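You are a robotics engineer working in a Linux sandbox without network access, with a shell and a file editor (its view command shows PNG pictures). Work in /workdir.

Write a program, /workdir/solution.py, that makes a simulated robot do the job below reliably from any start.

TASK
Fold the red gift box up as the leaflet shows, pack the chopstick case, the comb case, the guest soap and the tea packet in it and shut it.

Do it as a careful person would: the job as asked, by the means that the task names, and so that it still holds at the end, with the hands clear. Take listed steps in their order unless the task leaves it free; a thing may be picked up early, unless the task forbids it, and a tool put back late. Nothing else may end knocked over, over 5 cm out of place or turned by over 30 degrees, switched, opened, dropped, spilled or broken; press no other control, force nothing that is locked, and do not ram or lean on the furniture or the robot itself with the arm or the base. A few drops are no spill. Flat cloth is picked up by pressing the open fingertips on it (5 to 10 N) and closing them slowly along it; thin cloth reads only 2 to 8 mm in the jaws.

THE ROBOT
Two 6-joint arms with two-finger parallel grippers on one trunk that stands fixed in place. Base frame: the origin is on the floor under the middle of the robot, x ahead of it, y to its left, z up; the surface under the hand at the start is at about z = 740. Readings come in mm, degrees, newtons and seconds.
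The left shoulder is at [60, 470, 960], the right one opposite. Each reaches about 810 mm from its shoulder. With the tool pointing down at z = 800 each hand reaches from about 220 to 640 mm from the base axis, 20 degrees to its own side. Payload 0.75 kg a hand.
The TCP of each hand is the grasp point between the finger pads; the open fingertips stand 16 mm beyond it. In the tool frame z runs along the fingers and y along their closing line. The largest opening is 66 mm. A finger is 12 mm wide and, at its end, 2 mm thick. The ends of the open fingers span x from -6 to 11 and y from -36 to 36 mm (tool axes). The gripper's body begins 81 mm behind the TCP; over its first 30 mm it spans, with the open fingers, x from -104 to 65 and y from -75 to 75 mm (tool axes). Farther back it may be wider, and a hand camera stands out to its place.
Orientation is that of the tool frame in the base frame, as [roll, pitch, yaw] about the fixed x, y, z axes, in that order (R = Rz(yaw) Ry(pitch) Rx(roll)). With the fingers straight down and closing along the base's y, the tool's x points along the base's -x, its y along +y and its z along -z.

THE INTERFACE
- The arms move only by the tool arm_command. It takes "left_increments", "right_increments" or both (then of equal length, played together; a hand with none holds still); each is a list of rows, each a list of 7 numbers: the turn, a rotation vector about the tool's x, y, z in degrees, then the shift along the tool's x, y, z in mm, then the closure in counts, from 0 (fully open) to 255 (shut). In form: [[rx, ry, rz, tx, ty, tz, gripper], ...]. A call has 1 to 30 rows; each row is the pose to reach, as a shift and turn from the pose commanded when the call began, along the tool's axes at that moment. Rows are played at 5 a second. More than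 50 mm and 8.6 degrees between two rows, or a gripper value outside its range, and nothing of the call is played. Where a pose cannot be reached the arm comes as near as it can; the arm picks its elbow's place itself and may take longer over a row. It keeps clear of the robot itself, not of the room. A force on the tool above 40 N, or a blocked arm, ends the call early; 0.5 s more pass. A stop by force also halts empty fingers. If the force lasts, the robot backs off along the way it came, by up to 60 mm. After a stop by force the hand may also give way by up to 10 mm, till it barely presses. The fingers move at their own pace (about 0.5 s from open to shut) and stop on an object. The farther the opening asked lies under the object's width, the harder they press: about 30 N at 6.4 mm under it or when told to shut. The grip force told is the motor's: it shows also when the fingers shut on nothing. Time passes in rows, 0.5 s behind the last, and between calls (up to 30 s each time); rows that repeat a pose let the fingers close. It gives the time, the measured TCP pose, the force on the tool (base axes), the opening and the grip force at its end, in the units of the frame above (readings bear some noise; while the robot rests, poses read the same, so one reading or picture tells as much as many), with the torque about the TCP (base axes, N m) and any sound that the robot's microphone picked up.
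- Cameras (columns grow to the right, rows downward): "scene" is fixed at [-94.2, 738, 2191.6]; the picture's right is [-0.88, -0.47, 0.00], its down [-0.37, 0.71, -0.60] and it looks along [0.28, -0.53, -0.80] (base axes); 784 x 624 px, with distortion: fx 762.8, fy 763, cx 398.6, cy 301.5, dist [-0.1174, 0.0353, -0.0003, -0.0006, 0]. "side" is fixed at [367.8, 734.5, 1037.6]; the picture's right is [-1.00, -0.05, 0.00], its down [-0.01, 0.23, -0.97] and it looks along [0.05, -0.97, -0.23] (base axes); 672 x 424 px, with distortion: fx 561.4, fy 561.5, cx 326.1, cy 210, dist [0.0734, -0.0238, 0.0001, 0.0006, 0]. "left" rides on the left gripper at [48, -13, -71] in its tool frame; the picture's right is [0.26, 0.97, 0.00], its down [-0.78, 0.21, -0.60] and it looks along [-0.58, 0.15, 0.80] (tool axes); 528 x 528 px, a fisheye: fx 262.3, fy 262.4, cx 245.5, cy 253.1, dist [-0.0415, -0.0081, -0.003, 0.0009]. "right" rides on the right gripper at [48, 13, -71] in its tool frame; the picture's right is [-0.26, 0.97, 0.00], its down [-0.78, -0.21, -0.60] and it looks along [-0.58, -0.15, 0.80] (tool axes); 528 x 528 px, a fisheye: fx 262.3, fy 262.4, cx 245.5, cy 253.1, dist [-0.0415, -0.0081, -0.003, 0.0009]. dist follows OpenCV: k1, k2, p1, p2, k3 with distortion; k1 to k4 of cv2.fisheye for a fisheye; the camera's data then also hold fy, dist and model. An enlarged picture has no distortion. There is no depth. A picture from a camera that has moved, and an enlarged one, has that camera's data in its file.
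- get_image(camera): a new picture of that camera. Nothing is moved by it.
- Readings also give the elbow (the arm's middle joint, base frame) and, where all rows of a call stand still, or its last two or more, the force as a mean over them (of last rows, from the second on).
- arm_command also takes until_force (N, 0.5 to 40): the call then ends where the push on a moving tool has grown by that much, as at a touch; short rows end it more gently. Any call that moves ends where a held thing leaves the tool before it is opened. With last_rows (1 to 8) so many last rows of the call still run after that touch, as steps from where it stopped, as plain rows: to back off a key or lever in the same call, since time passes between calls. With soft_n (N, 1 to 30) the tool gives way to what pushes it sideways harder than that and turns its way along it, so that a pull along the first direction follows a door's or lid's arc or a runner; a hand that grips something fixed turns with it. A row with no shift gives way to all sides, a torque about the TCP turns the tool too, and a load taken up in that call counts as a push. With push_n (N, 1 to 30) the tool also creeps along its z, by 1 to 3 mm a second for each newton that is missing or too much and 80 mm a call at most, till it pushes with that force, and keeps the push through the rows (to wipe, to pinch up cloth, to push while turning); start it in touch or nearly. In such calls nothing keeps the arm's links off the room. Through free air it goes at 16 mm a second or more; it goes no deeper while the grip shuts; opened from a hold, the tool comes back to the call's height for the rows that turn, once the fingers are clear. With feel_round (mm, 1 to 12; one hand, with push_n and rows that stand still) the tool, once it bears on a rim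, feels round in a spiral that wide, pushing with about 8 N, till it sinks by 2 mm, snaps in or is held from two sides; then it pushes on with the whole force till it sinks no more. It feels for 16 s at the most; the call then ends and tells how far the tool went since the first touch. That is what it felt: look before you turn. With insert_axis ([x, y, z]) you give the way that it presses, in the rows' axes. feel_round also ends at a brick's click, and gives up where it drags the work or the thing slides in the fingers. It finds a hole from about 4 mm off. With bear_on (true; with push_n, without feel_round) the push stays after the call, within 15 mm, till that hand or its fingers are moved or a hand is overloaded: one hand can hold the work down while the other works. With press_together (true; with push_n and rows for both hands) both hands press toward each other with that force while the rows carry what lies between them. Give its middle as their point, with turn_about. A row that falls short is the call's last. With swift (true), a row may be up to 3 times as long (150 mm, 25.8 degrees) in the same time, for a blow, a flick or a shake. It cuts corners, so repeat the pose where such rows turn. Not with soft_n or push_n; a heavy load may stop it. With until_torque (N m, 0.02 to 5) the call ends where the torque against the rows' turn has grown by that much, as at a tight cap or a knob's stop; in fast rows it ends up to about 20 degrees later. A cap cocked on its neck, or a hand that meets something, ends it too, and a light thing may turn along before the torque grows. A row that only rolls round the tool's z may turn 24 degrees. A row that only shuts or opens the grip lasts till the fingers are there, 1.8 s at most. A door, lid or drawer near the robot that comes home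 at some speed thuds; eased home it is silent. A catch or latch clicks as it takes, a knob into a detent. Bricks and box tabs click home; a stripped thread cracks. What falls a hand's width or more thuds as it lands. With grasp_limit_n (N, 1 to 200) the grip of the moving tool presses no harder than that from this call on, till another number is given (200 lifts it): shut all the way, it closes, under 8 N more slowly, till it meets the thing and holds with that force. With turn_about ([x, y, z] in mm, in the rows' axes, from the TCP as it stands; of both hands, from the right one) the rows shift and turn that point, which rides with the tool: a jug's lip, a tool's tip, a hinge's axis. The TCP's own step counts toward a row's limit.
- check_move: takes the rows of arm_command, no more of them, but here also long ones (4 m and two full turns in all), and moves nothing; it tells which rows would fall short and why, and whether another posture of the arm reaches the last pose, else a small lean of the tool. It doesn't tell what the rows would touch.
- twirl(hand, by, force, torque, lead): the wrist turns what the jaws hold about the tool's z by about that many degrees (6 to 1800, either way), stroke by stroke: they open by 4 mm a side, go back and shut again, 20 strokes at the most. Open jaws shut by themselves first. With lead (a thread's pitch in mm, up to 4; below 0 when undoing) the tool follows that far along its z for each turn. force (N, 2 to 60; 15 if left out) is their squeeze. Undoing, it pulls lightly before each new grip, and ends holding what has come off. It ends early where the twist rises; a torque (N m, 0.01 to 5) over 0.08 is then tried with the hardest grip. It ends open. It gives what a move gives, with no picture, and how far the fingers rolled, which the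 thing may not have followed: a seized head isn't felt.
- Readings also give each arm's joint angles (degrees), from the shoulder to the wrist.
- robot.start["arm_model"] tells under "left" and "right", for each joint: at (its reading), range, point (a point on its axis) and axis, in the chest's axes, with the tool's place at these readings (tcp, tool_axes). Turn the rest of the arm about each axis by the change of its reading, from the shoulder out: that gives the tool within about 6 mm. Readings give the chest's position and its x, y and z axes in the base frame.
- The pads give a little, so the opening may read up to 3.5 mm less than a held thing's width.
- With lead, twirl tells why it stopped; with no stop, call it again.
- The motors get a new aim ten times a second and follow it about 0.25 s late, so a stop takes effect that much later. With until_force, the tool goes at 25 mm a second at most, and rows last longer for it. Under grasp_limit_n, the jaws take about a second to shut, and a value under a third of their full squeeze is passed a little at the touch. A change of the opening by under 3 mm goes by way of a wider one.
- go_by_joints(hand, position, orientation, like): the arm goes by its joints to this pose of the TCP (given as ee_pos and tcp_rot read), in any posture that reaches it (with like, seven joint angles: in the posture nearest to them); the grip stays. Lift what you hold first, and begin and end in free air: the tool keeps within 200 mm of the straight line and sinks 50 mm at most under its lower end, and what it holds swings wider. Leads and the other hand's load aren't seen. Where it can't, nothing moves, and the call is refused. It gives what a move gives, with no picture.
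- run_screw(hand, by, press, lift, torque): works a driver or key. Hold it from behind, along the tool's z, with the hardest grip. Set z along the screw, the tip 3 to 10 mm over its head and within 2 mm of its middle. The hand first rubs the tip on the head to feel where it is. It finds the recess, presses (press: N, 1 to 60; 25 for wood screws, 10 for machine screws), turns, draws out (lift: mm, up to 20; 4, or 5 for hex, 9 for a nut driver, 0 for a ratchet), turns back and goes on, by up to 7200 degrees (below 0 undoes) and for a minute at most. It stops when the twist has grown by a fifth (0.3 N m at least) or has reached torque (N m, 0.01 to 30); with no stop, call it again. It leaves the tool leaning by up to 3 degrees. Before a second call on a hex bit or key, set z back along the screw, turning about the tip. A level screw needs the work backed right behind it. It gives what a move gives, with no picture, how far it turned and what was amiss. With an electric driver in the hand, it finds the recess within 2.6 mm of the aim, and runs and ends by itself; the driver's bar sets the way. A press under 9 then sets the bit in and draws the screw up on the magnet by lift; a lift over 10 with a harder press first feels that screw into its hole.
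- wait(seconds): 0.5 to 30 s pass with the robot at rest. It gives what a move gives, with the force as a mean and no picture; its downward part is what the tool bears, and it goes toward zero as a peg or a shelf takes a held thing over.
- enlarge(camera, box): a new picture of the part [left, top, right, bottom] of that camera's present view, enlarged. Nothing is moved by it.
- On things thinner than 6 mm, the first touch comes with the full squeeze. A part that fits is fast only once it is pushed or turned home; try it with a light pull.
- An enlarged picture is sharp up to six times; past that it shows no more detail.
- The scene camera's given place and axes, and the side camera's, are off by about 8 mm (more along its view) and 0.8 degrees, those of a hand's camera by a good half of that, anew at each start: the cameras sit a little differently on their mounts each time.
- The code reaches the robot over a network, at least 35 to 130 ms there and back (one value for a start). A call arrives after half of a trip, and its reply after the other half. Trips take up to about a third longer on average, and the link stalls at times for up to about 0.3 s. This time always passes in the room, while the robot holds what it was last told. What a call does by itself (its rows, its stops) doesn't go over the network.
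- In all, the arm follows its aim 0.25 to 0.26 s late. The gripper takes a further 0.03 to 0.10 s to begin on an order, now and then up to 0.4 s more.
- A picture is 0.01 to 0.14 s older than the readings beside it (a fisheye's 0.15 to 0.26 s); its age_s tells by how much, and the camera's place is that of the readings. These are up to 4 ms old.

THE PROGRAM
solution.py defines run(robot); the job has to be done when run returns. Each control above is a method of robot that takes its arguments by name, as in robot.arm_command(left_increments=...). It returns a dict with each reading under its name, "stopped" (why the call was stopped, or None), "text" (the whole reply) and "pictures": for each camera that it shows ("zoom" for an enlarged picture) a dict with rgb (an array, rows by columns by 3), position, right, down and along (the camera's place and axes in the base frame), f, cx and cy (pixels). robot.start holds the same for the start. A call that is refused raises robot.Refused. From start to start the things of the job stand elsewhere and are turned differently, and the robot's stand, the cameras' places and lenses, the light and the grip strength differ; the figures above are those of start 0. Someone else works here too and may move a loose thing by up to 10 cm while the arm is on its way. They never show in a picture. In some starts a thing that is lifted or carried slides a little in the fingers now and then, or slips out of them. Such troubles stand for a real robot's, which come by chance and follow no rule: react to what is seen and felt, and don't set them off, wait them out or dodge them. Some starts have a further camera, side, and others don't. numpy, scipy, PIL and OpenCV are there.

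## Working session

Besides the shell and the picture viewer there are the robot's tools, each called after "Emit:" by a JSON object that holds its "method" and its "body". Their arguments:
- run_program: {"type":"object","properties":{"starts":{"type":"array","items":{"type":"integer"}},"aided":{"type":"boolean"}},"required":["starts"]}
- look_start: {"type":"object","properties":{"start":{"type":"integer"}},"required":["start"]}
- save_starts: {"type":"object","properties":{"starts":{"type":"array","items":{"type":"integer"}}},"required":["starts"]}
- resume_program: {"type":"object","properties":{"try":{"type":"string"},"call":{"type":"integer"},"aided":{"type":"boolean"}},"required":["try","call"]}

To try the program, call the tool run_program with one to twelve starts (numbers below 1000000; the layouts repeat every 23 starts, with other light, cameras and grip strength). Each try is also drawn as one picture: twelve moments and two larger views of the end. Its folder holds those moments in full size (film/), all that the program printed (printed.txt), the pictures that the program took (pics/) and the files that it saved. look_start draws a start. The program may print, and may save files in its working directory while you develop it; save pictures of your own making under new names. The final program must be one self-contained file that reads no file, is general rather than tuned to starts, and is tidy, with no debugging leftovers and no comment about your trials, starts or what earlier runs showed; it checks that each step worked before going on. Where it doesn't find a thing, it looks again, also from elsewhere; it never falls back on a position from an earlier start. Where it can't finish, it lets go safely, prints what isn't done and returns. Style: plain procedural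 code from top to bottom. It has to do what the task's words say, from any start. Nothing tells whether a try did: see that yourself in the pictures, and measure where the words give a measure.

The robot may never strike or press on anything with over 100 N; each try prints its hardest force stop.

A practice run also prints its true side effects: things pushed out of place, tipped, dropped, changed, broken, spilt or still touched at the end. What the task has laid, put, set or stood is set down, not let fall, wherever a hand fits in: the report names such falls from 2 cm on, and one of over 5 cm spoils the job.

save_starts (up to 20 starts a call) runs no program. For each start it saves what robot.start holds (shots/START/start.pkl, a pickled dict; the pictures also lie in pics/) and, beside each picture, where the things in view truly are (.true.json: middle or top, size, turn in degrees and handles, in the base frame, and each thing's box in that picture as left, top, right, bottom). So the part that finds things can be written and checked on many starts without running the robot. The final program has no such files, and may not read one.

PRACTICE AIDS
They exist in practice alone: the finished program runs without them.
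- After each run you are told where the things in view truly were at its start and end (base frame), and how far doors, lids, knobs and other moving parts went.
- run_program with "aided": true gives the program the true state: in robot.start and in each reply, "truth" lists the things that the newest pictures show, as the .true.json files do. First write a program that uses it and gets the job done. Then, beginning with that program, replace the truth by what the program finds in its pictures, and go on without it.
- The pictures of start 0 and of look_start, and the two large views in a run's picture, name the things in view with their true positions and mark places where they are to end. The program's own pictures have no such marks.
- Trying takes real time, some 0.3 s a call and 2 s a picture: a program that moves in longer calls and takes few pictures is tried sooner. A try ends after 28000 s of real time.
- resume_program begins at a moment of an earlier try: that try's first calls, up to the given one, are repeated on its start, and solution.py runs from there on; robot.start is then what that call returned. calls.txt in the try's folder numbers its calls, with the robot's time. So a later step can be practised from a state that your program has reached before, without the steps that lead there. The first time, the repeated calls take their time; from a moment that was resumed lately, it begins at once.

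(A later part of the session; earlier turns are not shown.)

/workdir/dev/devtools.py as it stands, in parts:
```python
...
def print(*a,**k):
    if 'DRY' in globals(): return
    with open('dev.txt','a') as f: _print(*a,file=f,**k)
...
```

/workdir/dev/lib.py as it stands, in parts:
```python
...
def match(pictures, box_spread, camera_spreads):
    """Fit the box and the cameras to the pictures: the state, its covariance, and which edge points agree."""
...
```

```bash
cd /workdir && cat src/d_cam.py src/g_air.py src/g_hold.py
```

```text
# ---------------------------------------------------------------- cameras

FIXED = np.full(6, 1e-3)
CELL = 3
GRID = np.stack(np.meshgrid(np.arange(200.0, 780, CELL), np.arange(-680.0, 460, CELL), TABLE, indexing='ij'), -1)[:, :, 0]


def camera_pose(picture):
    u, _, vt = np.linalg.svd(np.stack([picture['right'], picture['down'], picture['along']], 1))
    return u @ vt, np.array(picture['position'], float)


def project(picture, points, pose=None):
    R, t = pose or picture['pose']
    c = (np.asarray(points, float) - t) @ R
    x, y, z = c[..., 0], c[..., 1], c[..., 2]
    k = picture.get('dist')
    if picture.get('model') == 'fisheye':
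        r = np.hypot(x, y) + 1e-9
        angle = np.arctan2(r, z)
        a2 = np.minimum(angle, 1.5) ** 2
        s = angle * (1 + a2 * (k[0] + a2 * (k[1] + a2 * (k[2] + a2 * k[3])))) / r
        a, b = x * s, y * s
    else:
        a, b = x / np.maximum(z, 1e-3), y / np.maximum(z, 1e-3)
        if picture.get('model') == 'radial':
            r2 = np.minimum(a * a + b * b, 1.5)
            s = 1 + r2 * (k[0] + r2 * (k[1] + r2 * k[4]))
            a, b = (a * s + 2 * k[2] * a * b + k[3] * (r2 + 2 * a * a),
                    b * s + k[2] * (r2 + 2 * b * b) + 2 * k[3] * a * b)
    return np.stack([picture['f'] * a + picture['cx'], picture.get('fy', picture['f']) * b + picture['cy']], -1)


def hand_camera(hand, q):
    """True pose of a hand's camera at the joint readings q."""
    s, mount = SIDE[hand], ARM[hand]['mount']
    p, R = tip_at(hand, q)
    axes = np.array([[0.2559 * s, -0.7757, -0.5769], [0.9667, 0.2054 * s, 0.1525 * s], [0, -0.5968, 0.8024]])
    return R @ turn(mount[3:]) @ axes, p + R @ (vec(48, -13 * s, -70.5) + mount[:3] - TIP)


def take(camera):
    picture = STATE['robot'].get_image(camera=camera)['pictures'][camera]
    return with_pose(picture, camera)


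def with_pose(picture, camera):
    """Add the camera's true pose to a picture, as far as it is known."""
    picture['camera'] = camera
    if camera in SIDE:
        picture['joints'] = read_joints(camera)
        picture['pose'] = hand_camera(camera, picture['joints'])
    else:
        picture['pose'] = corrected(camera_pose(picture), STATE['scene error'])
    return picture


def corrected(pose, error):
    return turn(error[3:]) @ pose[0], pose[1] + error[:3]


def zoom(centre, half):
    """An enlarged picture of the scene camera, reaching half mm to each side of a point."""
    scene = with_pose(dict(STATE['robot'].start['pictures']['scene']), 'scene')
    size = vec(*scene['rgb'].shape[1::-1])
    reach = np.minimum(size * half * scene['f'] / np.linalg.norm(centre - scene['pose'][1]) / size[1], size / 2)
    middle = np.clip(project(scene, centre), reach, size - reach)
    box = np.r_[middle - reach, middle + reach].astype(int).tolist()
    return with_pose(STATE['robot'].enlarge(camera='scene', box=box)['pictures']['zoom'], 'scene')


def card_maps(picture):
    """How red each pixel is, and its green value, in which card and table differ most."""
    if 'red' not in picture:
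        f = cv2.GaussianBlur(picture['rgb'].astype(np.float32), (0, 0), 0.6) + 2
        picture['red'], picture['green'] = (f[..., 0] - np.maximum(f[..., 1], f[..., 2])) / f[..., 0], f[..., 1]
    return picture['red'], picture['green']


def find_edges(picture, pixels, normals, reach):
    """Offset along each normal to the nearest step from card to something bright, and whether there is one."""
    red, green = card_maps(picture)
    s = np.arange(-reach - 3, reach + 3.01, 0.5)
    c = pixels[:, None, :] + s[None, :, None] * normals[:, None, :]
    r, g = (map_coordinates(m, [c[..., 1], c[..., 0]], order=1) for m in (red, green))
    middle, g0, g1 = (g[:, :-12] + g[:, 12:]) / 2, g[:, 6:-6], g[:, 7:-5]
    step = (r[:, :-12] > 0.42) & (r[:, 12:] < 0.25) & (g[:, 12:] > 1.6 * g[:, :-12]) & (g0 <= middle) & (g1 > middle)
    offsets = s[6:-6] + 0.5 * (middle - g0) / np.maximum(g1 - g0, 1e-3)
    best = np.arange(len(pixels)), np.argmin(np.where(step, np.abs(offsets), 1e9), 1)
    return offsets[best], step[best]


def card_evidence(picture):
    """1 where card shows, -1 where something bright shows, 0 where dark things may hide either."""
    if 'evidence' not in picture:
        red, green = card_maps(picture)
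        evidence = (red > 0.38).astype(np.float32) - ((red < 0.25) & (green > 0.5 * np.percentile(green, 90)))
        picture['evidence'] = cv2.blur(evidence, (3, 3))
    return picture['evidence']


def silhouette(picture, corners, pose, scale):
    """The mask of the box in a picture of that scale."""
    mask = np.zeros(np.ceil(scale * vec(*picture['rgb'].shape[:2])).astype(int), np.uint8)
    pixels = np.int32(np.clip(project(picture, corners, pose) * scale, -2000, 2000) * 16)
    for ring in np.split(pixels, np.flatnonzero(np.diff(RIM_PANEL)) + 1):
        cv2.fillPoly(mask, [ring], 1, shift=4)
    return mask


def unpack(pictures, x):
    """A state is the box's values followed by six errors for each picture's camera."""
    return dict(zip(BOX, x)), [corrected(p['pose'], e) for p, e in zip(pictures, x[len(BOX):].reshape(-1, 6))]


def covered(pictures, x):
    """The area of card, less that of bright things, that the box covers in this state; mm2 across the views."""
    box, poses = unpack(pictures, x)
    R, t = rim_frames(box)
    corners, total = np.einsum('nij,nj->ni', R, RIM_CORNER) + t, 0
    for picture, pose in zip(pictures, poses):
        mask = silhouette(picture, corners, pose, 0.5)
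        pixel = 2 * np.linalg.norm(picture['pose'][1] - at(0, 0, 0)) / picture['f']
        total += pixel ** 2 * cv2.mean(card_evidence(picture)[::2, ::2], mask)[0] * cv2.countNonZero(mask)
    return total


def search(pictures, x0, spread):
    """Vary the state's uncertain values one by one till the box covers the card best."""
    def score(x):
        return covered(pictures, x) - 40 * np.log1p(((x - x0) / spread) ** 2).sum()

    x, best = x0, score(x0)
    for size, trials in ((1, (-3, -2, -1, 1, 2, 3)), (0.5, (-1, 1)), (0.25, (-1, 1)), (0.12, (-1, 1))):
        for _ in range(4):
            before = best
            for i in np.flatnonzero(size * spread >= np.where(spread > 3, 1, 99)):
                options = [x + k * size * spread[i] * np.eye(len(x))[i] for k in trials]
                value, option = max(((score(option), option) for option in options), key=lambda pair: pair[0])
                if value > best:
                    x, best = option, value
            if best < before + 30:
                break
    return x


def edge_equations(picture, box, pose, reach):
    """How far the box's silhouette lies from the card's edges, and how that changes with the box and the camera."""
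    R, t = rim_frames(box)
    points, outward, corners = (np.einsum('nij,nj->ni', R, a) for a in (RIM_POINT, RIM_OUT, RIM_CORNER))
    points, face = points + t, R[:, :, 2]
    pixels = project(picture, points, pose)
    slope = np.stack([project(picture, points + e, pose) - pixels for e in np.eye(3)], 2)
    along = np.einsum('nij,nj->ni', slope, np.cross(face, outward))
    normals = np.stack([along[:, 1], -along[:, 0]], 1) / (np.linalg.norm(along, axis=1)[:, None] + 1e-9)
    normals *= np.sign(np.einsum('ni,nij,nj->n', normals, slope, outward))[:, None]
    g = np.einsum('ni,nij->nj', normals, slope)
    pixels = pixels + CARD / 2 * np.abs((g * face).sum(1))[:, None] * normals
    mask, beyond = silhouette(picture, corners + t, pose, 1), pixels + 3.5 * normals
    free = np.flatnonzero(map_coordinates(mask, beyond.T[::-1], order=0, cval=1) == 0)
    offsets, found = find_edges(picture, pixels[free], normals[free], reach)
    use = free[found]
    g, points, placed = g[use], points[use], frames(box)

    def turning(axis, point):
        return np.radians(np.cross(points - point, g) @ axis)

    creases = np.stack([turning(placed[n][0] @ PANELS[n][2], placed[n][0] @ vec(*PANELS[n][1], 0) + placed[n][1])
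                        for n in CREASES], 1) * RIM_TURNS[use]
    return (offsets[found], np.c_[g[:, :2], turning(Z, placed['base'][1]), creases],
            -np.c_[g, turning(np.eye(3), pose[1])])


def match(pictures, box_spread, camera_spreads):
    """Fit the box and the cameras to the pictures: the state, its covariance, and which edge points agree."""
    x0 = np.r_[list(BOX.values()), np.zeros(6 * len(pictures))]
    spread = np.concatenate([[box_spread.get(name, 1e-3) for name in BOX], *camera_spreads])
    x = search(pictures, x0, spread)
    for reach in (14, 10, 7, 5, 4, 3, 3):
        (box, poses), rows = unpack(pictures, x), []
        for k, (picture, pose) in enumerate(zip(pictures, poses)):
            d, by_box, by_camera = edge_equations(picture, box, pose, reach)
            rows.append(np.c_[d, by_box, np.kron(np.eye(len(pictures))[k], by_camera)])
        rows, dx = np.vstack(rows), np.zeros(len(x))
        d, J = rows[:, 0], rows[:, 1:]
        for width in 0.15 * reach * vec(3, 2, 1, 1, 1):
            w = 1 / (1 + ((d - J @ dx) / width) ** 2) / (width + 0.3) ** 2
            prior = 1 / (spread ** 2 + (x + dx - x0) ** 2 / 4)
            weight = J.T @ (J * w[:, None]) + np.diag(prior)
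            dx = np.linalg.solve(weight, J.T @ (w * d) - prior * (x - x0))
        x = x + dx
    return x, np.linalg.inv(weight), np.abs(d - J @ dx) < 1


def locate(pictures, loose):
    """Take the box's place and the angles of the loose creases from the pictures; False if they don't show it."""
    spread = {**dict.fromkeys(CREASES, 1.5), **dict.fromkeys(loose, 9), 'x': 8, 'y': 8, 'yaw': 3.5}
    slack = [vec(1.5, 1.5, 1.5, 0.3, 0.3, 0.3) if picture['camera'] in SIDE else FIXED for picture in pictures]
    before = np.r_[list(BOX.values()), np.zeros(6 * len(pictures))]
    x, _, agreed = match(pictures, spread, slack)
    if agreed.sum() < 80 or agreed.mean() < 0.65:
        shifts = itertools.product(range(-110, 111, 22), range(-110, 111, 22), range(-36, 37, 12))
        BOX.update(zip(BOX, max((before + np.pad(shift, (0, len(before) - 3)) for shift in shifts),
                                key=lambda option: covered(pictures, option))))
        x, _, agreed = max((x, _, agreed), match(pictures, spread, slack), key=lambda fit: fit[2].sum())
    found = agreed.sum() >= 50 and agreed.mean() >= 0.5
    for k in map(list(BOX).index, loose):
        expected = np.r_[x[:k], before[k], x[k + 1:]]
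        if covered(pictures, expected) > covered(pictures, x) + 150:
            x = expected
    for name, old, new in zip(BOX, before, x):
        BOX[name] = new if found and name in ('x', 'y', 'yaw', *loose) else old
    looked(pictures, loose, before, x, agreed)  #dev
    return found


def top_view(picture, values, height):
    """A picture's values as they fall on the level plane at that height over the table; 0 outside the picture."""
    pixels = project(picture, GRID + height * Z).astype(np.float32)
    return cv2.remap(values.astype(np.float32), pixels[..., 0], pixels[..., 1], cv2.INTER_LINEAR)


def best_place(evidence, shapes, yaws, allowed=1):
    """Where weighted outlines [(weight, points)] lie best on a top view's evidence: (score per area, x, y, yaw)."""
    half = int(max(np.linalg.norm(points, axis=1).max() for _, points in shapes) / CELL) + 1
    places = []
    for yaw in yaws:
        template = np.zeros((2 * half + 1,) * 2, np.float32)
        for weight, points in shapes:
            cells = np.array(points) @ rot(Z, yaw)[:2, :2].T / CELL + half
            cv2.fillPoly(template, [np.int32(16 * cells[:, ::-1])], weight, shift=4)
        score = allowed * cv2.filter2D(evidence, -1, template / np.abs(template).sum(), borderType=cv2.BORDER_CONSTANT)
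        cell = np.unravel_index(np.argmax(score), score.shape)
        places.append((score[cell], *GRID[cell][:2], yaw))
    return max(places)


# ---------------------------------------------------------------- finding a way through the air

# blocks that make up a hand: from and to along the tool's x, along its y, and behind the fingertips
HAND_PARTS = [(-23, 17, -76, 76, 88, 118), (-33, 27, -36, 36, 118, 235), (15, 62, -26, 26, 85, 112),
              (-113, -20, -23, 23, 115, 160)]
HAND_CORNERS = vec((0, -33, 0), (0, 33, 0), *[(x, y, -d) for part in HAND_PARTS
                                              for x, y, d in itertools.product(part[:2], part[2:4], part[4:])])
ROBOT_PLATE = vec(*[(x, y, z) for x, z in ((183, 790), (183, 811), (183, 832), (160, 832), (135, 832)) for y in range(-600, 601, 12)])


def room(p, R, gap, points):
    """How far a hand, with what it carries, stays from the points; below zero they lie within it."""
    points = points[np.linalg.norm(points - (p - 100 * R[:, 2]), axis=1) < 190]
    x, y, d = ((points - p) @ R * (1, 1, -1)).T
    y, wide, thick = np.abs(y), np.interp(d, (0, 46, 66, 88), (5, 22, 28, 22)), np.interp(d, (0, 46, 66), (1.5, 22, 27))
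    parts = [(-wide, wide, gap / 2, gap / 2 + thick, 0, 88), *HAND_PARTS]
    if STATE['carrying']:
        half = ITEMS[STATE['carrying']][0] / 2 + 12
        parts.append((-half, half, -gap / 2, gap / 2, -12, 15))
    least = 40
    for x0, x1, y0, y1, d0, d1 in parts:
        beyond = np.maximum([x0 - x, y0 - y, d0 - d], [x - x1, y - y1, d - d1])
        least = (np.linalg.norm(np.maximum(beyond, 0), axis=0) + np.minimum(beyond.max(0), 0)).min(initial=least)
    return least


def loose_things(but=None):
    """Points on the raised parts of the box and on the lying things."""
    points = [card_points(BOX)]
    for name, place in LYING.items():
        if name != but:
            corners = np.c_[footprint(name, place), [TABLE + ITEMS[name][2]] * 4]
            points.append(np.linspace(corners, np.roll(corners, 1, 0), 12).reshape(-1, 3))
    points = np.vstack(points)
    return points[points[:, 2] > TABLE + 5]


def travel(hand, p, R, grip=None):
    """Go through the air to a pose, by the plainest of several ways that keeps well clear of everything."""
    grip = ARM[hand]['grip'] if grip is None else grip
    other, other_axes = aim(OTHER[hand])
    points = np.vstack([loose_things(STATE['carrying']), STATE['solid'], ROBOT_PLATE, other + HAND_CORNERS @ other_axes.T])
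    beside = vec(380, BOX['y'] + 260 * SIDE[hand], TABLE + 170)

    def ways_out(p, R):
        back, aside = p - 70 * R[:, 2], 120 * SIDE[hand] * Y
        low, high = (np.maximum(p, (TABLE + height) * Z) * Z + p * (1, 1, 0) for height in (130, 260))
        return [[(q, R) for q in places]
                for places in ([], [back], [low], [back, back + aside], [low, low + aside], [low, beside], [high])]

    def lack(rows):
        poses = [tip_at(hand, q) for q in rows]
        gaps = np.linspace(STATE['reply'][hand + '_finger_gap'], 66 * (1 - grip / 255), len(rows))
        rooms = vec(*[min(room(p, R, gaps[0] if STATE['carrying'] else gap, points), p[2] + (HAND_CORNERS @ R[2]).min() - TABLE)
                      for (p, R), gap in zip(poses, gaps)])
        gone = np.cumsum(vec(4, 4, 4, 2, 2, 1) @ np.abs(np.diff(rows, axis=0, prepend=rows[:1])).T)
        return (np.minimum(25, np.minimum(rooms[0] + 0.15 * gone, rooms[-1] + 0.15 * (gone[-1] - gone))) - rooms).max()

    ways = [even_rows(hand, out + into[::-1] + [(p, R)]) for out in ways_out(*aim(hand)) for into in ways_out(p, R)]
    best, least = None, np.inf
    for rows in sorted(filter(None, ways), key=len):
        missing = lack(rows)
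        if missing < least - 1:
            best, least = rows, missing
        if least < 5:
            break
    travelled(hand, p, least, best)  #dev
    if best is None:
        raise Failed('the %s hand cannot reach %s' % (hand, np.round(p)))
    play({hand: best[1:]}, {hand: grip}, gradual=True)


def look(hand, *loose):
    """Find the box anew, with the angles of its loose creases; where it does not show, from farther off."""
    for offset in ((0, 0, 0), (-70, 30, 40), (70, 30, 40)):
        p, R = vantage_pose(hand)
        travel(hand, p + vec(1, SIDE[hand], 1) * offset, R, OPEN)
        regain(hand)
        rest()
        pictures = [zoom(at(30, 0, 50), 270), take(hand)]
        if locate(pictures, loose):
            note_moves(pictures)
            return
    raise Failed('the box is not to be seen in the shape it should have')


def get_clear(hand):
    """After a stop, let go and draw the hand back, while the other takes up its hold again."""
    STATE['carrying'] = None
    if ARM[OTHER[hand]]['push'].any():
        push(OTHER[hand], ARM[OTHER[hand]]['push'])
    ARM[hand].update(aim=read_joints(hand), push=np.zeros(3))
    set_grip(hand, counts(min(66, STATE['reply'][hand + '_finger_gap'] + 12)), grasp_limit_n=200)
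    withdraw(hand, 60, 60)


# ---------------------------------------------------------------- holding, sliding and lifting the card

def way(u, v, w=0):
    """The room's direction for a direction in box axes."""
    return rot(Z, BOX['yaw']) @ vec(u, v, w)


def press(spots, force, grip=SHUT):
    """Set the fingertips on the card, {hand: (u, v, axes)}, and press with that force."""
    for hand, (u, v, R) in spots.items():
        travel(hand, at(u, v, 30), R, grip)
    move_both({hand: [(at(u, v, CARD + drop(R) - 0.5), R)] for hand, (u, v, R) in spots.items()}, 40)
    play({hand: [ARM[hand]['aim']] * 3 for hand in spots}, None, dict.fromkeys(spots, -force * Z))


def slide_path(goal):
    """Places of the blank from here to the goal; it comes away from the leaflet before it has turned far."""
    places = np.linspace(box_place(), goal, 6)
    places[:, 0] = np.minimum(places[:, 0], np.interp(range(6), (0, 2), places[[0, -1], 0]))
    return places


def slide_spot(hand, places):
    """Where and how a hand can press on the blank in all those places: u, v, axes."""
    s = SIDE[hand]
    spots = [(20 - 10 * s, s * v, tool(110 * s, tilt + 5 * s, -20 * s)) for tilt in (5, 17, 30) for v in (130, 160, 190)]
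    return max(spots, key=lambda spot: min(4, *[ease(hand, vec(x, y, TABLE) + rot(Z, yaw) @ vec(*spot[:2], 0), spot[2])
                                                for x, y, yaw in places]))


def slide_box(goal):
    """Draw the card over the table under both hands' fingertips."""
    places = slide_path(goal)
    press({hand: slide_spot(hand, places) for hand in SIDE}, 5)
    spots = {hand: in_box(tip(hand)[0]) * vec(1, 1, 0) for hand in SIDE}
    paths = {hand: [vec(x, y, aim(hand)[0][2]) + rot(Z, yaw) @ spots[hand] for x, y, yaw in places[1:]] for hand in SIDE}
    drags = {}
    for hand in SIDE:
        ahead = unit(paths[hand][-1] - aim(hand)[0])
        force = 11 - 5 * ahead @ unit(aim(hand)[0] - vec(60, 470 * SIDE[hand], TABLE))
        drags[hand] = force * (0.5 * ahead - Z)
    play({hand: [ARM[hand]['aim']] for hand in SIDE}, None, drags)
    move_together({hand: [(p, None) for p in paths[hand]] for hand in SIDE}, 40)
    move_together({hand: [(aim(hand)[0] + (paths[hand][-1] - tip(hand)[0]) * vec(1, 1, 0), None)] for hand in SIDE}, 25)
    left, right = tip('left')[0], tip('right')[0]
    line, was = left - right, spots['left'] - spots['right']
    yaw = np.degrees(np.arctan2(was[0], was[1]) - np.arctan2(line[0], line[1]))
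    centre = (left + right - rot(Z, yaw) @ (spots['left'] + spots['right'])) / 2
    BOX.update(x=centre[0], y=centre[1], yaw=yaw)
    let_go('left', 'right')


def let_go(*hands, height=40):
    """Take the push off without drawing the card along, and lift the hands."""
    for hand in hands:
        ARM[hand]['aim'] = read_joints(hand)
    play({hand: plan(hand, [(tip(hand)[0] + 2 * Z, None)], 10, 2) for hand in hands}, None, dict.fromkeys(hands, np.zeros(3)))
    move_both({hand: [(aim(hand)[0] + height * Z, None)] for hand in hands})
```

```bash
cd /workdir && cat src/i_pack.py src/j_lid.py; ls runs | tail -30; cat lg.sh; cat build.py
```

```text
# ---------------------------------------------------------------- picking and placing

# name: u and v in the box, the height it rests at, the directions that the hand may give it, how far off its middle it is held
PLACES = {'guest soap': (-2, 52, CARD, (180,), 9), 'tea packet': (-2, -52, CARD, (180,), 9),
          'comb case': (1, 0, CARD, (180,), 12), 'chopstick case': (-14, 0, CARD + 18, (90, -90), 0)}


def nearest_hand(place):
    return 'left' if place[1] > -60 else 'right'


def free_hands():
    """The hands that are not holding the box down."""
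    return [hand for hand in SIDE if not ARM[hand]['push'].any()]


def seek(name):
    """Look for a thing where it was last seen, and then all over the table."""
    spots = [LYING.pop(name)[:2]] if name in LYING else []
    for spot in spots + [box_place()[:2], *vec((360, 200), (540, 130), (360, -400), (540, -400), (540, -200))]:
        hand, pictures = nearest_hand(spot), []
        if hand not in free_hands():
            continue
        for back in (50, 170):
            travel(hand, vec(np.clip(spot[0] - back, 250, 480), spot[1], TABLE + 240), tool(0, 0, 0), OPEN)
            regain(hand)
            rest()
            pictures.append(take(hand))
            place = find_item(name, pictures + [take('scene')], spot)
            if place is not None:
                LYING[name] = place
                STATE['solid'] = STATE['solid'][distance_to(name, place, STATE['solid']) > 12]
                return
    raise Failed('the %s is not to be seen' % name)


def grip_pose(name, place, flip, along, across=0, skew=0):
    """The hand's pose on a thing that lies at a place; the hand may lean along it and across it, and stand askew."""
    spin = place[2] + flip
    R = rot(Z, spin + skew) @ rot(X, across) @ tool(0, along, 0)
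    low = 5 + ITEMS[name][1] / 2 * abs(R[2, 1])
    return vec(*place[:2], TABLE + low) + PLACES[name][4] * vec(cosd(spin), sind(spin), 0), R


def opening(name):
    return min(66, ITEMS[name][1] + 22)


def can_reach(hand, name, p, R, margin):
    """Whether the arm takes that pose well and the hand keeps the margin from all else."""
    return (ease(hand, p, R) > min(0, (margin - 8) / 1.5) and ease(hand, p + 100 * Z, R) > -10
            and room(p, R, opening(name), STATE['solid']) > margin - 6
            and room(p, R, opening(name), np.vstack([loose_things(name), ROBOT_PLATE])) > margin)


def hands_by_nearness(name):
    return sorted(free_hands(), key=lambda hand: -SIDE[hand] * LYING[name][1])


def in_tray(name):
    return np.all(np.abs(in_box(np.r_[LYING[name][:2], TABLE])[:2]) < (50, 95))


def packing_plan(name, margins):
    """The hand, its grip on the thing and its way into the box; None if the thing is in or lies too awkwardly."""
    if in_tray(name):
        return None
    u, v, floor, directions, _ = PLACES[name]
    for margin, along, across, hand, flip, direction in itertools.product(
            margins, (0, 8, 16), (0, -8, 8), hands_by_nearness(name), (0, 180), directions):
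        p, R = grip_pose(name, (*at(u, v, 0)[:2], BOX['yaw'] + direction), 0, along, -8 * np.sign(v))
        if ease(hand, p, R) > 0 and can_reach(hand, name, *grip_pose(name, LYING[name], flip, along, across), margin):
            p = p + floor * Z
            return hand, (flip, along, across), [(at(-40, 0.8 * v, 105), R), (p - 65 * R[:, 2], R), (p, R)]
    return None


def shifting_plan(name, busy):
    """The hand, its grip on the thing and its way to a handy place clear of the busy points; None if there is none."""
    taken = np.vstack([busy, patch(TABLE_EDGE, TABLE_EDGE, -600, 400), loose_things(name)[:, :2], STATE['solid'][:, :2]])
    taken = np.unique(np.round(taken / 6), axis=0) * 6
    places = sorted((vec(*place) for place in itertools.product(range(270, 521, 20), range(-540, 341, 15), range(0, 360, 30))),
                    key=lambda place: place[0] + 0.8 * abs(place[1] - LYING[name][1]))
    grips = sorted(itertools.product((0, 180), range(0, 41, 8), (0, -6, 6, -12, 12), (0, -12, 12, -24, 24)),
                   key=lambda grip: grip[1] + 2.5 * abs(grip[2]) + 1.5 * abs(grip[3]))
    for margin in (14, 8, 2):
        ways = ((hand, grip) for grip in grips for hand in hands_by_nearness(name)
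                if can_reach(hand, name, *grip_pose(name, LYING[name], *grip), margin))
        for hand, grip in itertools.islice(ways, 1):
            for place in places:
                (p, R), plain = grip_pose(name, place, 0, grip[1]), grip_pose(name, place, 0, 0)
                if (distance_to(name, place, taken).min() > 16 and ease(hand, *plain) > 8
                        and can_reach(hand, name, p, R, margin) and can_reach(hand, name, *plain, margin)):
                    return hand, grip, [(p + 80 * Z, R), (p + 40 * Z, R), (p, R)]
    return None


def holds(hand, name):
    return -5 < STATE['reply'][hand + '_finger_gap'] - ITEMS[name][1] < 6


def look_down(hand, name):
    """Look at a thing from just above it and note where it lies; gives how far that is from where it was taken to be."""
    before = LYING[name]
    regain(hand)
    rest()
    place = find_item(name, [take(hand)], before, strict=False)
    if place is None:
        seek(name)
        return np.inf
    place[2] = before[2] + (place[2] - before[2] + 90) % 180 - 90
    LYING[name] = place
    return np.abs(place - before).max()


def pick_up(hand, name, p, R):
    move(hand, [(p + 35 * Z, R)], grip=counts(opening(name)))
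    move(hand, [(p, R)], 40)
    set_grip(hand, SHUT, grasp_limit_n=20)
    rep('took', hand)  #dev
    if not holds(hand, name):
        raise Stopped('the jaws did not close on it')
    STATE['carrying'] = name
    move(hand, [(p + 30 * Z, R)], 40)


def put_down(hand, name, way_in):
    """Set the carried thing down at the end of the way in, and come back out."""
    travel(hand, *way_in[0])
    p, R = way_in[-1]
    move(hand, way_in[1:-1] + [(p - 15 * R[:, 2], R)], 80)
    if not holds(hand, name):
        raise Stopped('it slipped out of the jaws')
    move(hand, [(p - 4 * Z, R)], 20)
    rep('down', hand)  #dev
    STATE['carrying'] = None
    set_grip(hand, counts(ITEMS[name][1] + 6), grasp_limit_n=200)
    spin = np.degrees(np.arctan2(-R[0, 1], R[1, 1]))
    LYING[name] = vec(*p[:2], spin) - PLACES[name][4] * vec(cosd(spin), sind(spin), 0)
    move(hand, way_in[-2::-1], 100)
    set_grip(hand, OPEN)


def transfer(name, make_plan):
    """Move a thing as planned, starting over where it has been moved or has slipped; False if there is no plan."""
    for _ in range(7):
        planned = make_plan()
        print('  plan', name, LYING[name], planned and (planned[:2], planned[2][-1][0]))  #dev
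        mark(name)  #dev
        if planned is None:
            return False
        hand, grip, way_in = planned
        p, R = grip_pose(name, LYING[name], *grip)
        travel(hand, p + 100 * Z, R, OPEN)
        if look_down(hand, name) > 12:
            continue
        p, R = grip_pose(name, LYING[name], *grip)
        try:
            pick_up(hand, name, p, R)
            put_down(hand, name, way_in)
        except Failed as trouble:
            print('trouble with the %s: %s' % (name, trouble))
            if STATE['carrying'] and holds(hand, name):
                withdraw(hand, 30, 60)
                put_down(hand, name, [(p + 40 * Z, R), (p, R)])
            get_clear(hand)
            seek(name)
            continue
        if look_down(hand, name) < 40:
            return True
    raise Failed('the %s does not stay in the hand' % name)


def patch(x0, x1, y0, y1):
    return np.mgrid[x0:x1 + 1:10, y0:y1 + 1:10].reshape(2, -1).T


def shift(name, busy):
    """Lay a thing in a handy place clear of the busy points; False if there is no way to."""
    return transfer(name, lambda: shifting_plan(name, busy))


# ---------------------------------------------------------------- the lid

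def lid_slope():
    return 180 - BOX['back'] - BOX['lid']


def on_lid(slope, r, v, off):
    """The point r along the lid, which rises at that slope from its hinge, off its outer face."""
    hinge = on_wall(1, BOX['back'], 57, v, 0)
    return hinge + way(-r * cosd(slope) + off * sind(slope), 0, r * sind(slope) + off * cosd(slope))


def on_tuck(slope, bend, d, v, off):
    """The point d along the tuck flap, which is bent by that much, off its outer face."""
    a = slope - bend
    return on_lid(slope, 109, v, 0) + way(-d * cosd(a) + off * sind(a), 0, d * sind(a) + off * cosd(a))


def hold_wall(hand):
    """Pinch a finished side wall and keep it down on the table."""
    R = lean(0, 0, 180)
    travel(hand, at(-28, 98 * SIDE[hand], 90), R, counts(30))
    move(hand, [(at(-28, 98 * SIDE[hand], 30), R)], 80)
    set_grip(hand, SHUT)
    push(hand, -14 * Z)


def leave_wall(hand):
    ARM[hand]['aim'] = read_joints(hand)
    play({hand: [ARM[hand]['aim']] * 3}, {hand: counts(24)}, {hand: np.zeros(3)})
    move(hand, [(aim(hand)[0] * vec(1, 1, 0) + (TABLE + 110) * Z, None)], 80)
    move(hand, [(at(-40, 170 * SIDE[hand], 140), None)])


def bend_tuck(hand):
    """Pinch the tuck flap from the side and roll the wrist to crease it."""
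    s, slope = SIDE[hand], lid_slope()

    def pinch(bend, v=72):
        return on_tuck(slope, bend, 30, s * v, 0), rot(way(0, -1), bend + 90 - slope) @ lean(90 * s, 90, 90 * s)

    p, R = pinch(BOX['tuck'], 150)
    travel(hand, p + 40 * Z, R, counts(50))
    move(hand, [pinch(BOX['tuck'], 110), pinch(BOX['tuck'])], 80)
    set_grip(hand, SHUT)
    path = [pinch(bend) for bend in (25, 50, 75, 100, 112) if bend > BOX['tuck']]
    blend('tuck', 112)  #dev
    move(hand, path, 60)
    rep('tuck over', hand, 'tuck', 'lid', 'back')  #dev
    blend('tuck', 52)  #dev
    move(hand, [pinch(80), pinch(52)], 60)
    blend()  #dev
    BOX['tuck'] = 52
    set_grip(hand, counts(24))
    move(hand, [pinch(52, 115), (pinch(52, 170)[0] + 40 * Z, None)])


def fold_wing(hand):
    """Push the wing far round with the shut fingertips, so that it keeps a right angle."""
    s, name = SIDE[hand], hand + ' wing'

    def pose(angle, off):
        azimuth = np.interp(angle, (0, 40, 80, 155), (74, 80, 90, 104))
        return on_panel(name, 113 + 54, s * (92.7 + 39), -off, angle), lean(s * azimuth, 62, -90 * s)

    p, R = pose(BOX[name], 16)
    travel(hand, p + way(0, 35 * s, 50), R, SHUT)
    move(hand, [(p, R)], 80)
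    path = [pose(angle, 4) for angle in (10, 25, 45, 65, 85, 105, 125, 140, 150) if angle > BOX[name]]
    STATE['watch'] = name, 'lid', 'back'  #dev
    BOX[name] = 88
    follow(hand, path, 50)
    rest(10)
    follow(hand, [pose(135, 10), pose(110, 10), pose(80, 12)], 80)
    withdraw(hand, 60)
    rep('out', hand, name, 'lid', 'back')  #dev


def steer(slope, bend, d, gap):
    """The left hand astride the lid's corner: one fingertip d along the tuck flap, the other on the lid."""
    forward = np.degrees(np.arcsin((d * sind(bend) - 4 * cosd(bend) + 2.5) / gap)) - slope
    R = rot(way(0, -1), forward) @ lean(90, np.interp(slope, (35, 85), (12, 52)), -90)
    corner = 5 * abs(R[:, 0] @ way(sind(slope - bend), 0, cosd(slope - bend)))
    return on_tuck(slope, bend, d, 8, 1.5 + corner) + gap / 2 * way(cosd(forward), 0, sind(forward)), R


def back_the_box():
    """Set the right fingertips behind the back wall, so that the box cannot slide away."""
    wrist = unit(way(0.47, -0.6, 0.66))
    across = unit(np.cross(way(1, 0), wrist))
    R = np.stack([np.cross(across, -wrist), across, -wrist], 1)
    if R[:, 0] @ way(1, 0) > 0:
        R = R @ rot(Z, 180)
    p = on_wall(1, BOX['back'], 32, -5, 6)
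    travel('right', p + way(40, -130, 50), R, counts(40))
    move('right', [(p + way(18, -30, 15), R)])
    move('right', [(p, R)], 25)


def lead_lid_in():
    """Bring the lid down with the tuck flap bent under it, till that is behind the front wall."""
    start = lid_slope()

    def go(slope, bend, d, gap):
        slope = min(slope, start)
        BOX.update(lid=180 - BOX['back'] - slope, tuck=bend)
        mark('steer %d' % slope)  #dev
        force = (bend > 50) * way(1.2 * cosd(slope), 0, -3.5)
        move('left', [steer(slope, bend, d, gap)], 30, counts(gap), force, True)
        rep('steer %d %d' % (slope, bend), 'left', 'lid', 'tuck', 'left wing', 'right wing', 'back', 'front')  #dev

    p, R = steer(start, 46, 38, 66)
    travel('left', p + way(10, 130, 30), R, OPEN)
    move('left', [(p + way(12, 30, 14), R), (p + way(8, 0, 8), R)])
    for step in ((start, 46, 38, 66), (82, 58, 38, 66), (74, 74, 37, 62), (66, 88, 36, 58), (60, 98, 35, 54)):
        go(*step)
    back_the_box()
    rep('backed','right')  #dev
    for step in ((50, 105, 34, 50), (40, 107, 33, 50), (30, 107, 33, 50), (18, 105, 32, 50)):
        go(*step)
        sabotage('lid %d' % step[0])  #dev
    dump('entered')  #dev


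def shut_lid():
    """Lead the lid in, unless it is in already, and press it home with one fingertip."""
    def on_top(slope, forward, gap):
        p = on_lid(slope, 68, 8, 2) - gap / 2 * way(cosd(forward), 0, sind(forward))
        return p, rot(way(0, -1), forward) @ lean(90, 12, -90)

    if lid_slope() > 22:
        lead_lid_in()
    else:
        back_the_box()
        p, R = on_top(20, 13, 58)
        travel('left', p + 40 * Z, R, counts(58))
    for slope, forward, gap in ((13, 13, 58), (7, 2, 66), (-1, -6, 66)):
        BOX.update(lid=180 - BOX['back'] - slope, tuck=85)
        mark('press')  #dev
        move('left', [on_top(slope, forward, gap)], 20, counts(gap), -5 * Z, True)
        rep('press %d' % slope, 'left', 'lid', 'tuck', 'left wing', 'right wing', 'back', 'front')  #dev
    rest(20)
    dump('pressed')  #dev
    move('left', [(aim('left')[0] + 60 * Z, None)], 30, push=0 * Z)
    withdraw('right', 60)
    look('right', 'back', 'lid')
    rest(20)
060_start62
060_start65
060_start66
060_start67
061_start69
061_start70
061_start71
061_start72
061_start73
061_start74
061_start75
061_start76
061_start77
061_start78
061_start79
061_start80
062_start78
063_start71
064_start81
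064_start82
064_start83
064_start84
064_start85
064_start86
064_start87
064_start88
064_start89
064_start90
064_start91
064_start96
#!/bin/bash
# lg.sh run from to [pattern]
grep -v -E "MOVED|^ *File|^ *[~^]" runs/$1/dev.txt | awk -v a=$2 -v b=$3 '{ if (match($0,/\[[0-9]+/)) { n=substr($0,RSTART+1,RLENGTH-1)+0; if ($0 ~ /^ *(hands.*)?\[[0-9]+/) cur=n } if (cur>=a && cur<=b) print }' | sed -E 's/\.0,/,/g; s/, 74[01]\.0\]/]/; s/ +/ /g; s/\[ /[/g; s/ [A-Za-z]+=[-0-9.]+\?//g' | grep -E "${4:-.}" | cut -c1-170
import sys,glob
parts=[open(f).read() for f in sorted(glob.glob('/workdir/src/*.py'))]
if len(sys.argv)>1:
    parts.append(open('/workdir/dev/devtools.py').read())
    parts.append('RESUME=%r\n'%(sys.argv[2] if len(sys.argv)>2 else None))
    parts.append('SKIP=%r\n'%(sys.argv[2].split('cp_')[1][:-4] if len(sys.argv)>2 else None))
    parts.append(open(sys.argv[1]).read())
open('/workdir/solution.py','w').write(''.join(parts))
open('/workdir/dev/lib.py','w').write(''.join(l for f in sorted(glob.glob('/workdir/src/*.py')) for l in open(f) if not l.rstrip().endswith('#dev')))
compile(''.join(parts),'solution.py','exec')
```

```bash
cd /workdir && cat dev/y2.py; cat dev/devtools.py; nproc; free -g | head -2
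```

```text
def run(robot):
    import traceback
    boot(robot)
    try:
        for step in JOB:
            if phase(step.__name__): step()
        _print('DONE', round(STATE['reply']['clock']),'cpu',round(time.process_time()))
    except Exception as e:
        if 'DRY' in globals(): raise
        print(traceback.format_exc()); _print('FAILED in', STATE['phase'], STATE['robot'].n, repr(e)[:200])
        dump('failed')


# ---- dev only
import pickle, json, os, time
np.set_printoptions(precision=1, suppress=True, linewidth=200)
OVERRIDE=False
def short(n): return n.replace('left ','L').replace('right ','R').replace(' ','')
class Counting:
    def __init__(s, robot): s.r=robot; s.n=0; s.start=robot.start; s.Refused=robot.Refused; s.truth={}; s.log=[]; s.eat(robot.start)
    def eat(s, r):
        for t in r.get('truth') or []:
            o=s.truth.get(t['name'])
            if o and 'centre' in t and 'now' not in t:
                d=np.linalg.norm(np.subtract(o['centre'],t['centre']))
                if t['name']!='red gift box' and d>4 and not STATE.get('carrying'): print('  MOVED',s.n,t['name'],o['centre'],o.get('yaw'),'->',t['centre'],t.get('yaw'))
                if t['name']=='red gift box' and (d>5 or abs(t['yaw']-o['yaw'])>2 or t['tilt']>2) and not STATE.get('mark','').startswith(('crease ','place_blank')): print('  BOXMOVED',s.n,STATE.get('mark'),o['centre'],o['yaw']+90,'->',t['centre'],t['yaw']+90,t['tilt'])
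            s.truth[t['name'].replace('red gift box ','').replace(' wall','').replace('lid wing','wing').replace(' flap','')]=dict(t,n=s.n)
    def __getattr__(s, k):
        f=getattr(s.r,k)
        def g(**kw):
            s.n+=1; r=f(**kw); s.eat(r)
            if 'left_force' in r:
                old=STATE['reply']; STATE['reply']=r
                with open('log.pkl','ab') as fh: pickle.dump((s.n,k,{h:dict(sent=ARM[h]['sent'],aim=ARM[h]['aim'],heading=ARM[h]['heading'],q=read_joints(h),F=r[h+'_force'],T=r[h+'_ft_torque'],gap=r[h+'_finger_gap']) for h in SIDE}),fh)
                STATE['reply']=old
            if r.get('stopped'): print('STOPPED', s.n, r['stopped'])
            for l in r['text'].split('\n'):
                if 'sound' in l or 'heard' in l or 'click' in l or 'short' in l: print('  TEXT', s.n, l)
            return r
        return g
def tbox():
    b=STATE['robot'].truth.get('red gift box'); return vec(*b['centre'][:2],b['yaw']+90) if b else np.full(3,np.nan)
def truth(label='', names=None):
    R=STATE['robot']; T=R.truth; b=T.get('red gift box')
    s=' '.join('%s=%.0f%s'%(short(n),t['now'],'' if t['n']>=R.n-1 else '?') for n,t in sorted(T.items()) if 'now' in t and (abs(t['now'])>1.5))
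    print('[%d %.0fs] %s |'%(R.n,STATE['reply']['clock'],label), b and (b['centre'],b['yaw']+90,b['tilt']), s)
def checkpoint(name):
    R=STATE['robot']
    pickle.dump(dict(ARM=ARM,BOX=BOX,LYING=LYING,PARK=PARK,STATE={k:v for k,v in STATE.items() if k not in ('robot','reply')},n=R.n,truth=R.truth,start={'pictures':R.start['pictures']}),open('cp_%s.pkl'%name,'wb')); print('CHECKPOINT',name,R.n)
def restore(robot,path):
    d=pickle.load(open(path,'rb')); R=Counting(robot); begin(R); R.n=d['n']; R.truth=d['truth']; R.start=d['start']; r=STATE['reply']
    [ARM[h].update(d['ARM'][h]) for h in SIDE]; BOX.update(d['BOX']); LYING.update(d['LYING']); PARK.update(d['PARK']); STATE.update(d['STATE']); STATE['robot']=R
    STATE['reply']=r if 'left_force' in r else R.wait(seconds=0.5)
def ang(name): return STATE['robot'].truth.get(name,{}).get('now')
def blend(name=None,to=None): STATE['blend']=name and (name,BOX.get(name,0),to)
def dry_clicks():
    if 'DRY' in globals(): STATE['clicks']=2
def packed(pics):
    out=[]
    for p in pics:
        p={a:b for a,b in p.items() if a not in ('red','green','evidence','colours')}; p['rgb']=cv2.imencode('.png',p['rgb'],[cv2.IMWRITE_PNG_COMPRESSION,1])[1]; out.append(p)
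    return out
def save(kind,pics,**k):
    R=STATE['robot']
    pickle.dump(dict(mark=STATE.get('phase'),pics=packed(pics),BOX=dict(BOX),LYING=dict(LYING),truth=R.truth,n=R.n,frame=STATE.get('frame'),q={h:read_joints(h) for h in SIDE},ARM={h:{k:ARM[h].get(k) for k in ('offset','shift','mount','grip')} for h in SIDE},**k),open('%s_%04d.pkl'%(kind,R.n),'wb'))
def dump(label,hand=None):
    if 'DRY' in globals(): return
    save('dump',[zoom(at(30,0,50),270)]+([take(hand)] if hand else [take('scene'),take('left'),take('right')]),label=label); truth(label)
def calibrated(pictures):
    STATE['frame']=box_place()-tbox(); print('frame',STATE['frame'],'views',[len(ARM[h]['views']) for h in SIDE],'park',PARK['left'])
    for h in SIDE: print('  ',h,ARM[h]['offset'],ARM[h]['shift'])
    pickle.dump({h:ARM[h]['blind'] for h in SIDE},open('blind.pkl','wb')); save('survey',pictures)
def looked(pictures,loose,before,x,agreed):
    R=STATE['robot']; T=R.truth; b=dict(zip(BOX,x)); save('dump',pictures,label='look',loose=loose,before=before,x=x)
    fresh=lambda n: n in T and T[n]['n']>=R.n-3
    print('[%d %.0fs] look %s n%d/%d'%(R.n,STATE['reply']['clock'],pictures[-1]['camera'],agreed.sum(),len(agreed)),x[:3],'err',x[:3]-tbox()-STATE['frame'],' '.join('%s %.0f/%s'%(short(n),b[n],'%.0f'%T[n]['now'] if fresh(n) else '?') for n in BOX if n in loose or (fresh(n) and abs(T[n]['now']-b[n])>6)))
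    for n in loose:
        if OVERRIDE and fresh(n) and abs(T[n]['now']-BOX[n])>6 and 'top' not in n: print('  OVERRIDE',n); BOX[n]=T[n]['now']
def found_item(name,pictures,score,ratio,place):
    t=STATE['robot'].truth.get(name); e=place-vec(*t['centre'][:2],t['yaw'])-STATE['frame'] if t else np.zeros(3); e[2]=(e[2]+90)%180-90; e[:2]=e[:2]@rot(Z,place[2])[:2,:2]
    print('  [%d] find %s %d pics %.2f %.2f'%(STATE['robot'].n,name,len(pictures),score,ratio),place,'err',e)
    if len(pictures)<4: save('item',pictures,name=name,place=place)
def travelled(hand,p,least,rows):
    if least>=5: (_print if 'DRY' in globals() else print)('  TRAVEL',STATE['robot'].n,STATE.get('mark'),hand,in_box(p),'lack %.0f'%least,rows and len(rows))
_print=print
def print(*a,**k):
    if 'DRY' in globals(): return
    with open('dev.txt','a') as f: _print(*a,file=f,**k)
def mark(name): STATE['mark']=name
def boot(robot):
    if RESUME: restore(robot,RESUME)
    else: begin(Counting(robot))
def rep(l,hand,*names):
    T=STATE['robot'].truth; b=T.get('red gift box',dict(centre=0,yaw=0,tilt=0)); r=STATE['reply']
    print('  [%d] %s'%(STATE['robot'].n,l),in_box(tip(hand)[0]),'F',rot(Z,-BOX['yaw'])@r[hand+'_force'],' '.join('%s=%s%s'%(short(n),ang(n),'' if T.get(n,{}).get('n',0)>=STATE['robot'].n else '?') for n in names),b['centre'],b['yaw']+90,b['tilt'],'gap',r[hand+'_finger_gap'])
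def repf(l,hand): rep(l,hand,*[hand+' '+n for n in ('outer','top','inner')])
def phase(name):
    """checkpoint; True if the phase is to be run"""
    global SKIP
    if SKIP and name!=SKIP: return False
    if not SKIP and 'DRY' not in globals() and name!='take_bearings': checkpoint(name)
    SKIP=None; mark(name); STATE['phase']=name; return True
def at_call(n):
    """after boot from a checkpoint: take the commanded state of a later call"""
    with open(os.path.dirname(RESUME)+'/log.pkl','rb') as f:
        while True:
            m,k,d=pickle.load(f)
            if m==n: break
    for h in SIDE: ARM[h].update(sent=d[h]['sent'],aim=d[h]['aim'],heading=d[h]['heading'])
    STATE['robot'].n=n
SABOTAGE=set()
def sabotage(k):
    if k in SABOTAGE: SABOTAGE.remove(k); raise Stopped('sabotage '+k)
2
               total        used        free      shared  buff/cache   available
Mem:               3           0           3           0           0           3
```

```bash
cd /workdir && for r in 061_start69 061_start70 061_start71 061_start72 061_start73 061_start74 061_start75 061_start76 061_start77 061_start79 061_start80; do echo == $r; grep -E "knee|NOT DONE|FAIL|DONE" runs/$r/dev.txt | cut -c1-200; done
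```

```text
== 061_start69
[358 651s] knee | ([373.0, -98.0, 741.0], -1.0, 0) back=85? front=84 Lbackear=87 Lfrontear=88 Linner=6 Louter=20 Ltop=69 Rinner=5? Rtop=38
[426 782s] knee | ([417.0, 44.0, 741.0], -2.0, 0) back=85? front=85? Lbackear=90 Lfrontear=90 Linner=91 Louter=90 Ltop=89 Rbackear=87 Rfrontear=87 Rinner=5 Router=16 Rtop=73
== 061_start70
[323 595s] knee | ([374.0, -100.0, 741.0], 0.0, 0) back=86? front=85 Lbackear=90 Lfrontear=87 Linner=6 Louter=18 Ltop=74 Rinner=6? Rtop=38
[391 726s] knee | ([413.0, 46.0, 741.0], -1.0, 0) back=86? front=85? Lbackear=90 Lfrontear=90 Linner=90 Louter=90 Ltop=91 Rbackear=90 Rfrontear=88 Rinner=6 Router=16 Rtop=72
== 061_start71
[335 596s] knee | ([369.0, -104.0, 741.0], -1.0, 0) back=85? front=85 Lbackear=90 Lfrontear=85 Linner=4 Louter=20 Ltop=71 Rinner=6? Rtop=37
[405 725s] knee | ([417.0, 37.0, 741.0], -1.0, 0) back=85? front=85? Lbackear=90 Lfrontear=90 Linner=89 Louter=90 Ltop=92 Rbackear=88 Rfrontear=88 Rinner=6 Router=14 Rtop=72
== 061_start72
[356 610s] knee | ([382.0, -94.0, 741.0], 0.0, 0) back=85? front=85 Lbackear=88 Lfrontear=85 Linner=6 Louter=18 Ltop=69 Rinner=5? Rtop=38
[424 738s] knee | ([422.0, 46.0, 741.0], 0.0, 0) back=85? front=85? Lbackear=90 Lfrontear=90 Linner=90 Louter=90 Ltop=91 Rbackear=90 Rfrontear=89 Rinner=6 Router=16 Rtop=72
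== 061_start73
== 061_start74
[345 610s] knee | ([372.0, -92.0, 741.0], -1.0, 0) back=86? front=87 Lbackear=89 Lfrontear=88 Linner=5 Louter=19 Ltop=75 lid=2? Rinner=5? Rtop=37
[415 741s] knee | ([415.0, 45.0, 741.0], 0.0, 0) back=86? front=86? Lbackear=90 Lfrontear=90 Linner=90 Louter=90 Ltop=90 Rbackear=88 Rfrontear=90 Rinner=6 Router=13 Rtop=74
== 061_start75
[333 605s] knee | ([372.0, -94.0, 741.0], 1.0, 0) back=86? front=84 Lbackear=89 Lfrontear=87 Linner=6 Louter=18 Ltop=72 Rinner=6? Rtop=37
[401 733s] knee | ([416.0, 50.0, 741.0], -1.0, 0) back=85? front=84? Lbackear=90 Lfrontear=90 Linner=92 Louter=90 Ltop=89 Rbackear=86 Rfrontear=89 Rinner=6 Router=16 Rtop=72
== 061_start76
[344 597s] knee | ([378.0, -102.0, 741.0], 1.0, 0) back=85? front=85 Lbackear=89 Lfrontear=88 Linner=6 Louter=20 Ltop=68 Rinner=6? Rtop=39
[412 724s] knee | ([420.0, 43.0, 741.0], -1.0, 0) back=85? front=85? Lbackear=90 Lfrontear=90 Linner=91 Louter=90 Ltop=90 Rbackear=88 Rfrontear=88 Rinner=7 Router=16 Rtop=73
== 061_start77
== 061_start79
== 061_start80
[348 617s] knee | ([383.0, -91.0, 741.0], -1.0, 0) back=86? front=85 Lbackear=90 Lfrontear=87 Linner=6 Louter=18 Ltop=73 Rinner=5? Rtop=38
[416 745s] knee | ([422.0, 47.0, 741.0], -1.0, 0) back=85? front=85? Lbackear=90 Lfrontear=90 Linner=91 Louter=90 Ltop=90 Rbackear=87 Rfrontear=90 Rinner=6 Router=16 Rtop=72
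```

```bash
cd /workdir && cat > dev/rolls.py <<'E'
import sys,re,glob
for d in sorted(sum([glob.glob('runs/'+p) for p in sys.argv[2:]],[])):
    L=open(d+'/dev.txt').read().split('\n')
    ks=[i for i,l in enumerate(L) if '] knee' in l]
    for i in ks:
        m=[l for l in L[i+1:i+40] if re.match(r'\s+\[\d+\] (-?\d+ -?\d+|[\d.]+ \d+ clicks)',l)]
        side='L' if 'left outer' in m[0] else 'R'
        if side not in sys.argv[1]: continue
        out=[]
        for l in m[:13]:
            g=re.match(r'\s+\[\d+\] (.*?) \[(.*?)\] F \[(.*?)\].*outer=([-\d.]+).*top=([-\d.]+).*inner=([-\d.]+)',l)
            if not g: continue
            p=[float(x) for x in g[2].split()]
            out.append('%s:%.0f,%.0f|%.0f,%.0f,%.0f'%(g[1].replace(' clicks ','c').replace(' ','/'),abs(p[1]),p[2],float(g[4]),float(g[5]),float(g[6])))
        print(d[5:].replace('_start',':'),side,' '.join(out[2:11]))
E
grep -A16 -m1 "\] knee" runs/061_start69/dev.txt | cut -c1-200
```

```text
[358 651s] knee | ([373.0, -98.0, 741.0], -1.0, 0) back=85? front=84 Lbackear=87 Lfrontear=88 Linner=6 Louter=20 Ltop=69 Rinner=5? Rtop=38
  [359] -70 12 [ -9.2 139.8  23.2] F [ 7.2 -8.4 -4. ] Louter=19.6 Ltop=69.1 Linner=5.5 [373.0, -98.0, 741.0] -1.0 0 gap 66.1
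  [360] -55 13 [ -7.7 127.   23.4] F [-5.1  6.6  3.8] Louter=19.6 Ltop=69.1 Linner=5.5 [373.0, -98.0, 741.0] -1.0 0 gap 66.1
  [361] -43 29 [ -8.5 116.1  41.9] F [ 7.7 -7.  -5.4] Louter=34.8 Ltop=69.1 Linner=5.5 [373.0, -98.0, 741.0] -1.0 0 gap 66.1
  [362] -34 39 [ -6.  108.3  52. ] F [ 0.4  0.  -6.5] Louter=47.5 Ltop=69.1 Linner=5.5 [373.0, -98.0, 741.0] -1.0 0 gap 66.1
  [363] -23 47 [-4.8 97.5 60. ] F [-7.6  7.8  0.4] Louter=61.2 Ltop=69.1 Linner=5.5 [373.0, -98.0, 741.0] -1.0 0 gap 66.1
  [364] -11 51 [-4.6 87.5 64. ] F [-7.6  8.8  1.6] Louter=72.8 Ltop=69.1 Linner=5.5 [373.0, -98.0, 741.0] -1.0 0 gap 66.1
  [365] -1 52 [-4.1 77.2 65.7] F [-6.2  9.2  2.2] Louter=84.8 Ltop=69.1 Linner=5.4 [373.0, -98.0, 741.0] -1.0 0 gap 66.1
  [366] -2 50 [-7.2 81.4 60.7] F [ 8.4 -8.8 -3.7] Louter=87.8 Ltop=70.3 Linner=5.5 [373.0, -98.0, 741.0] -1.0 0 gap 49.6
  [367] -1 38 [-5.1 81.1 48.1] F [-7.1  8.3  3.3] Louter=87.1 Ltop=84.3 Linner=9.8 [373.0, -98.0, 741.0] -1.0 0 gap 49.6
  [368] -1 27 [-5.2 82.2 33.9] F [-5.3  9.1  2.2] Louter=90.4 Ltop=87.1 Linner=32.1 [373.0, -98.0, 741.0] -1.0 0 gap 42.2
  [369] -1 17 [-6.  87.4 18.9] F [-7.7 10.6  2.1] Louter=89.6 Ltop=93.7 Linner=54.9 [373.0, -98.0, 741.0] -1.0 0 gap 29.7
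  [370] -1 10 [-6.5 89.7 11.2] F [-7.4 10.6  1.6] Louter=90.0 Ltop=100.0 Linner=58.9 [374.0, -98.0, 741.0] -2.0 0 gap 24.0
  [371] 5 19 clicks 0 [-9.4 99.1 15.6] F [ 11.6 -19.   -9.7] Louter=89.7 Ltop=73.4 Linner=106.9 [372.0, -97.0, 741.0] -1.0 0 gap 6.0
  TEXT 372 heard: click, click
  [372] 5 10 clicks 2 [-10.4  99.4   7.7] F [-1.9  2.6  8.6] Louter=89.5 Ltop=88.7 Linner=91.8 [372.0, -97.0, 741.0] -1.0 0 gap 6.4
CHECKPOINT fold_right_ears 373
```

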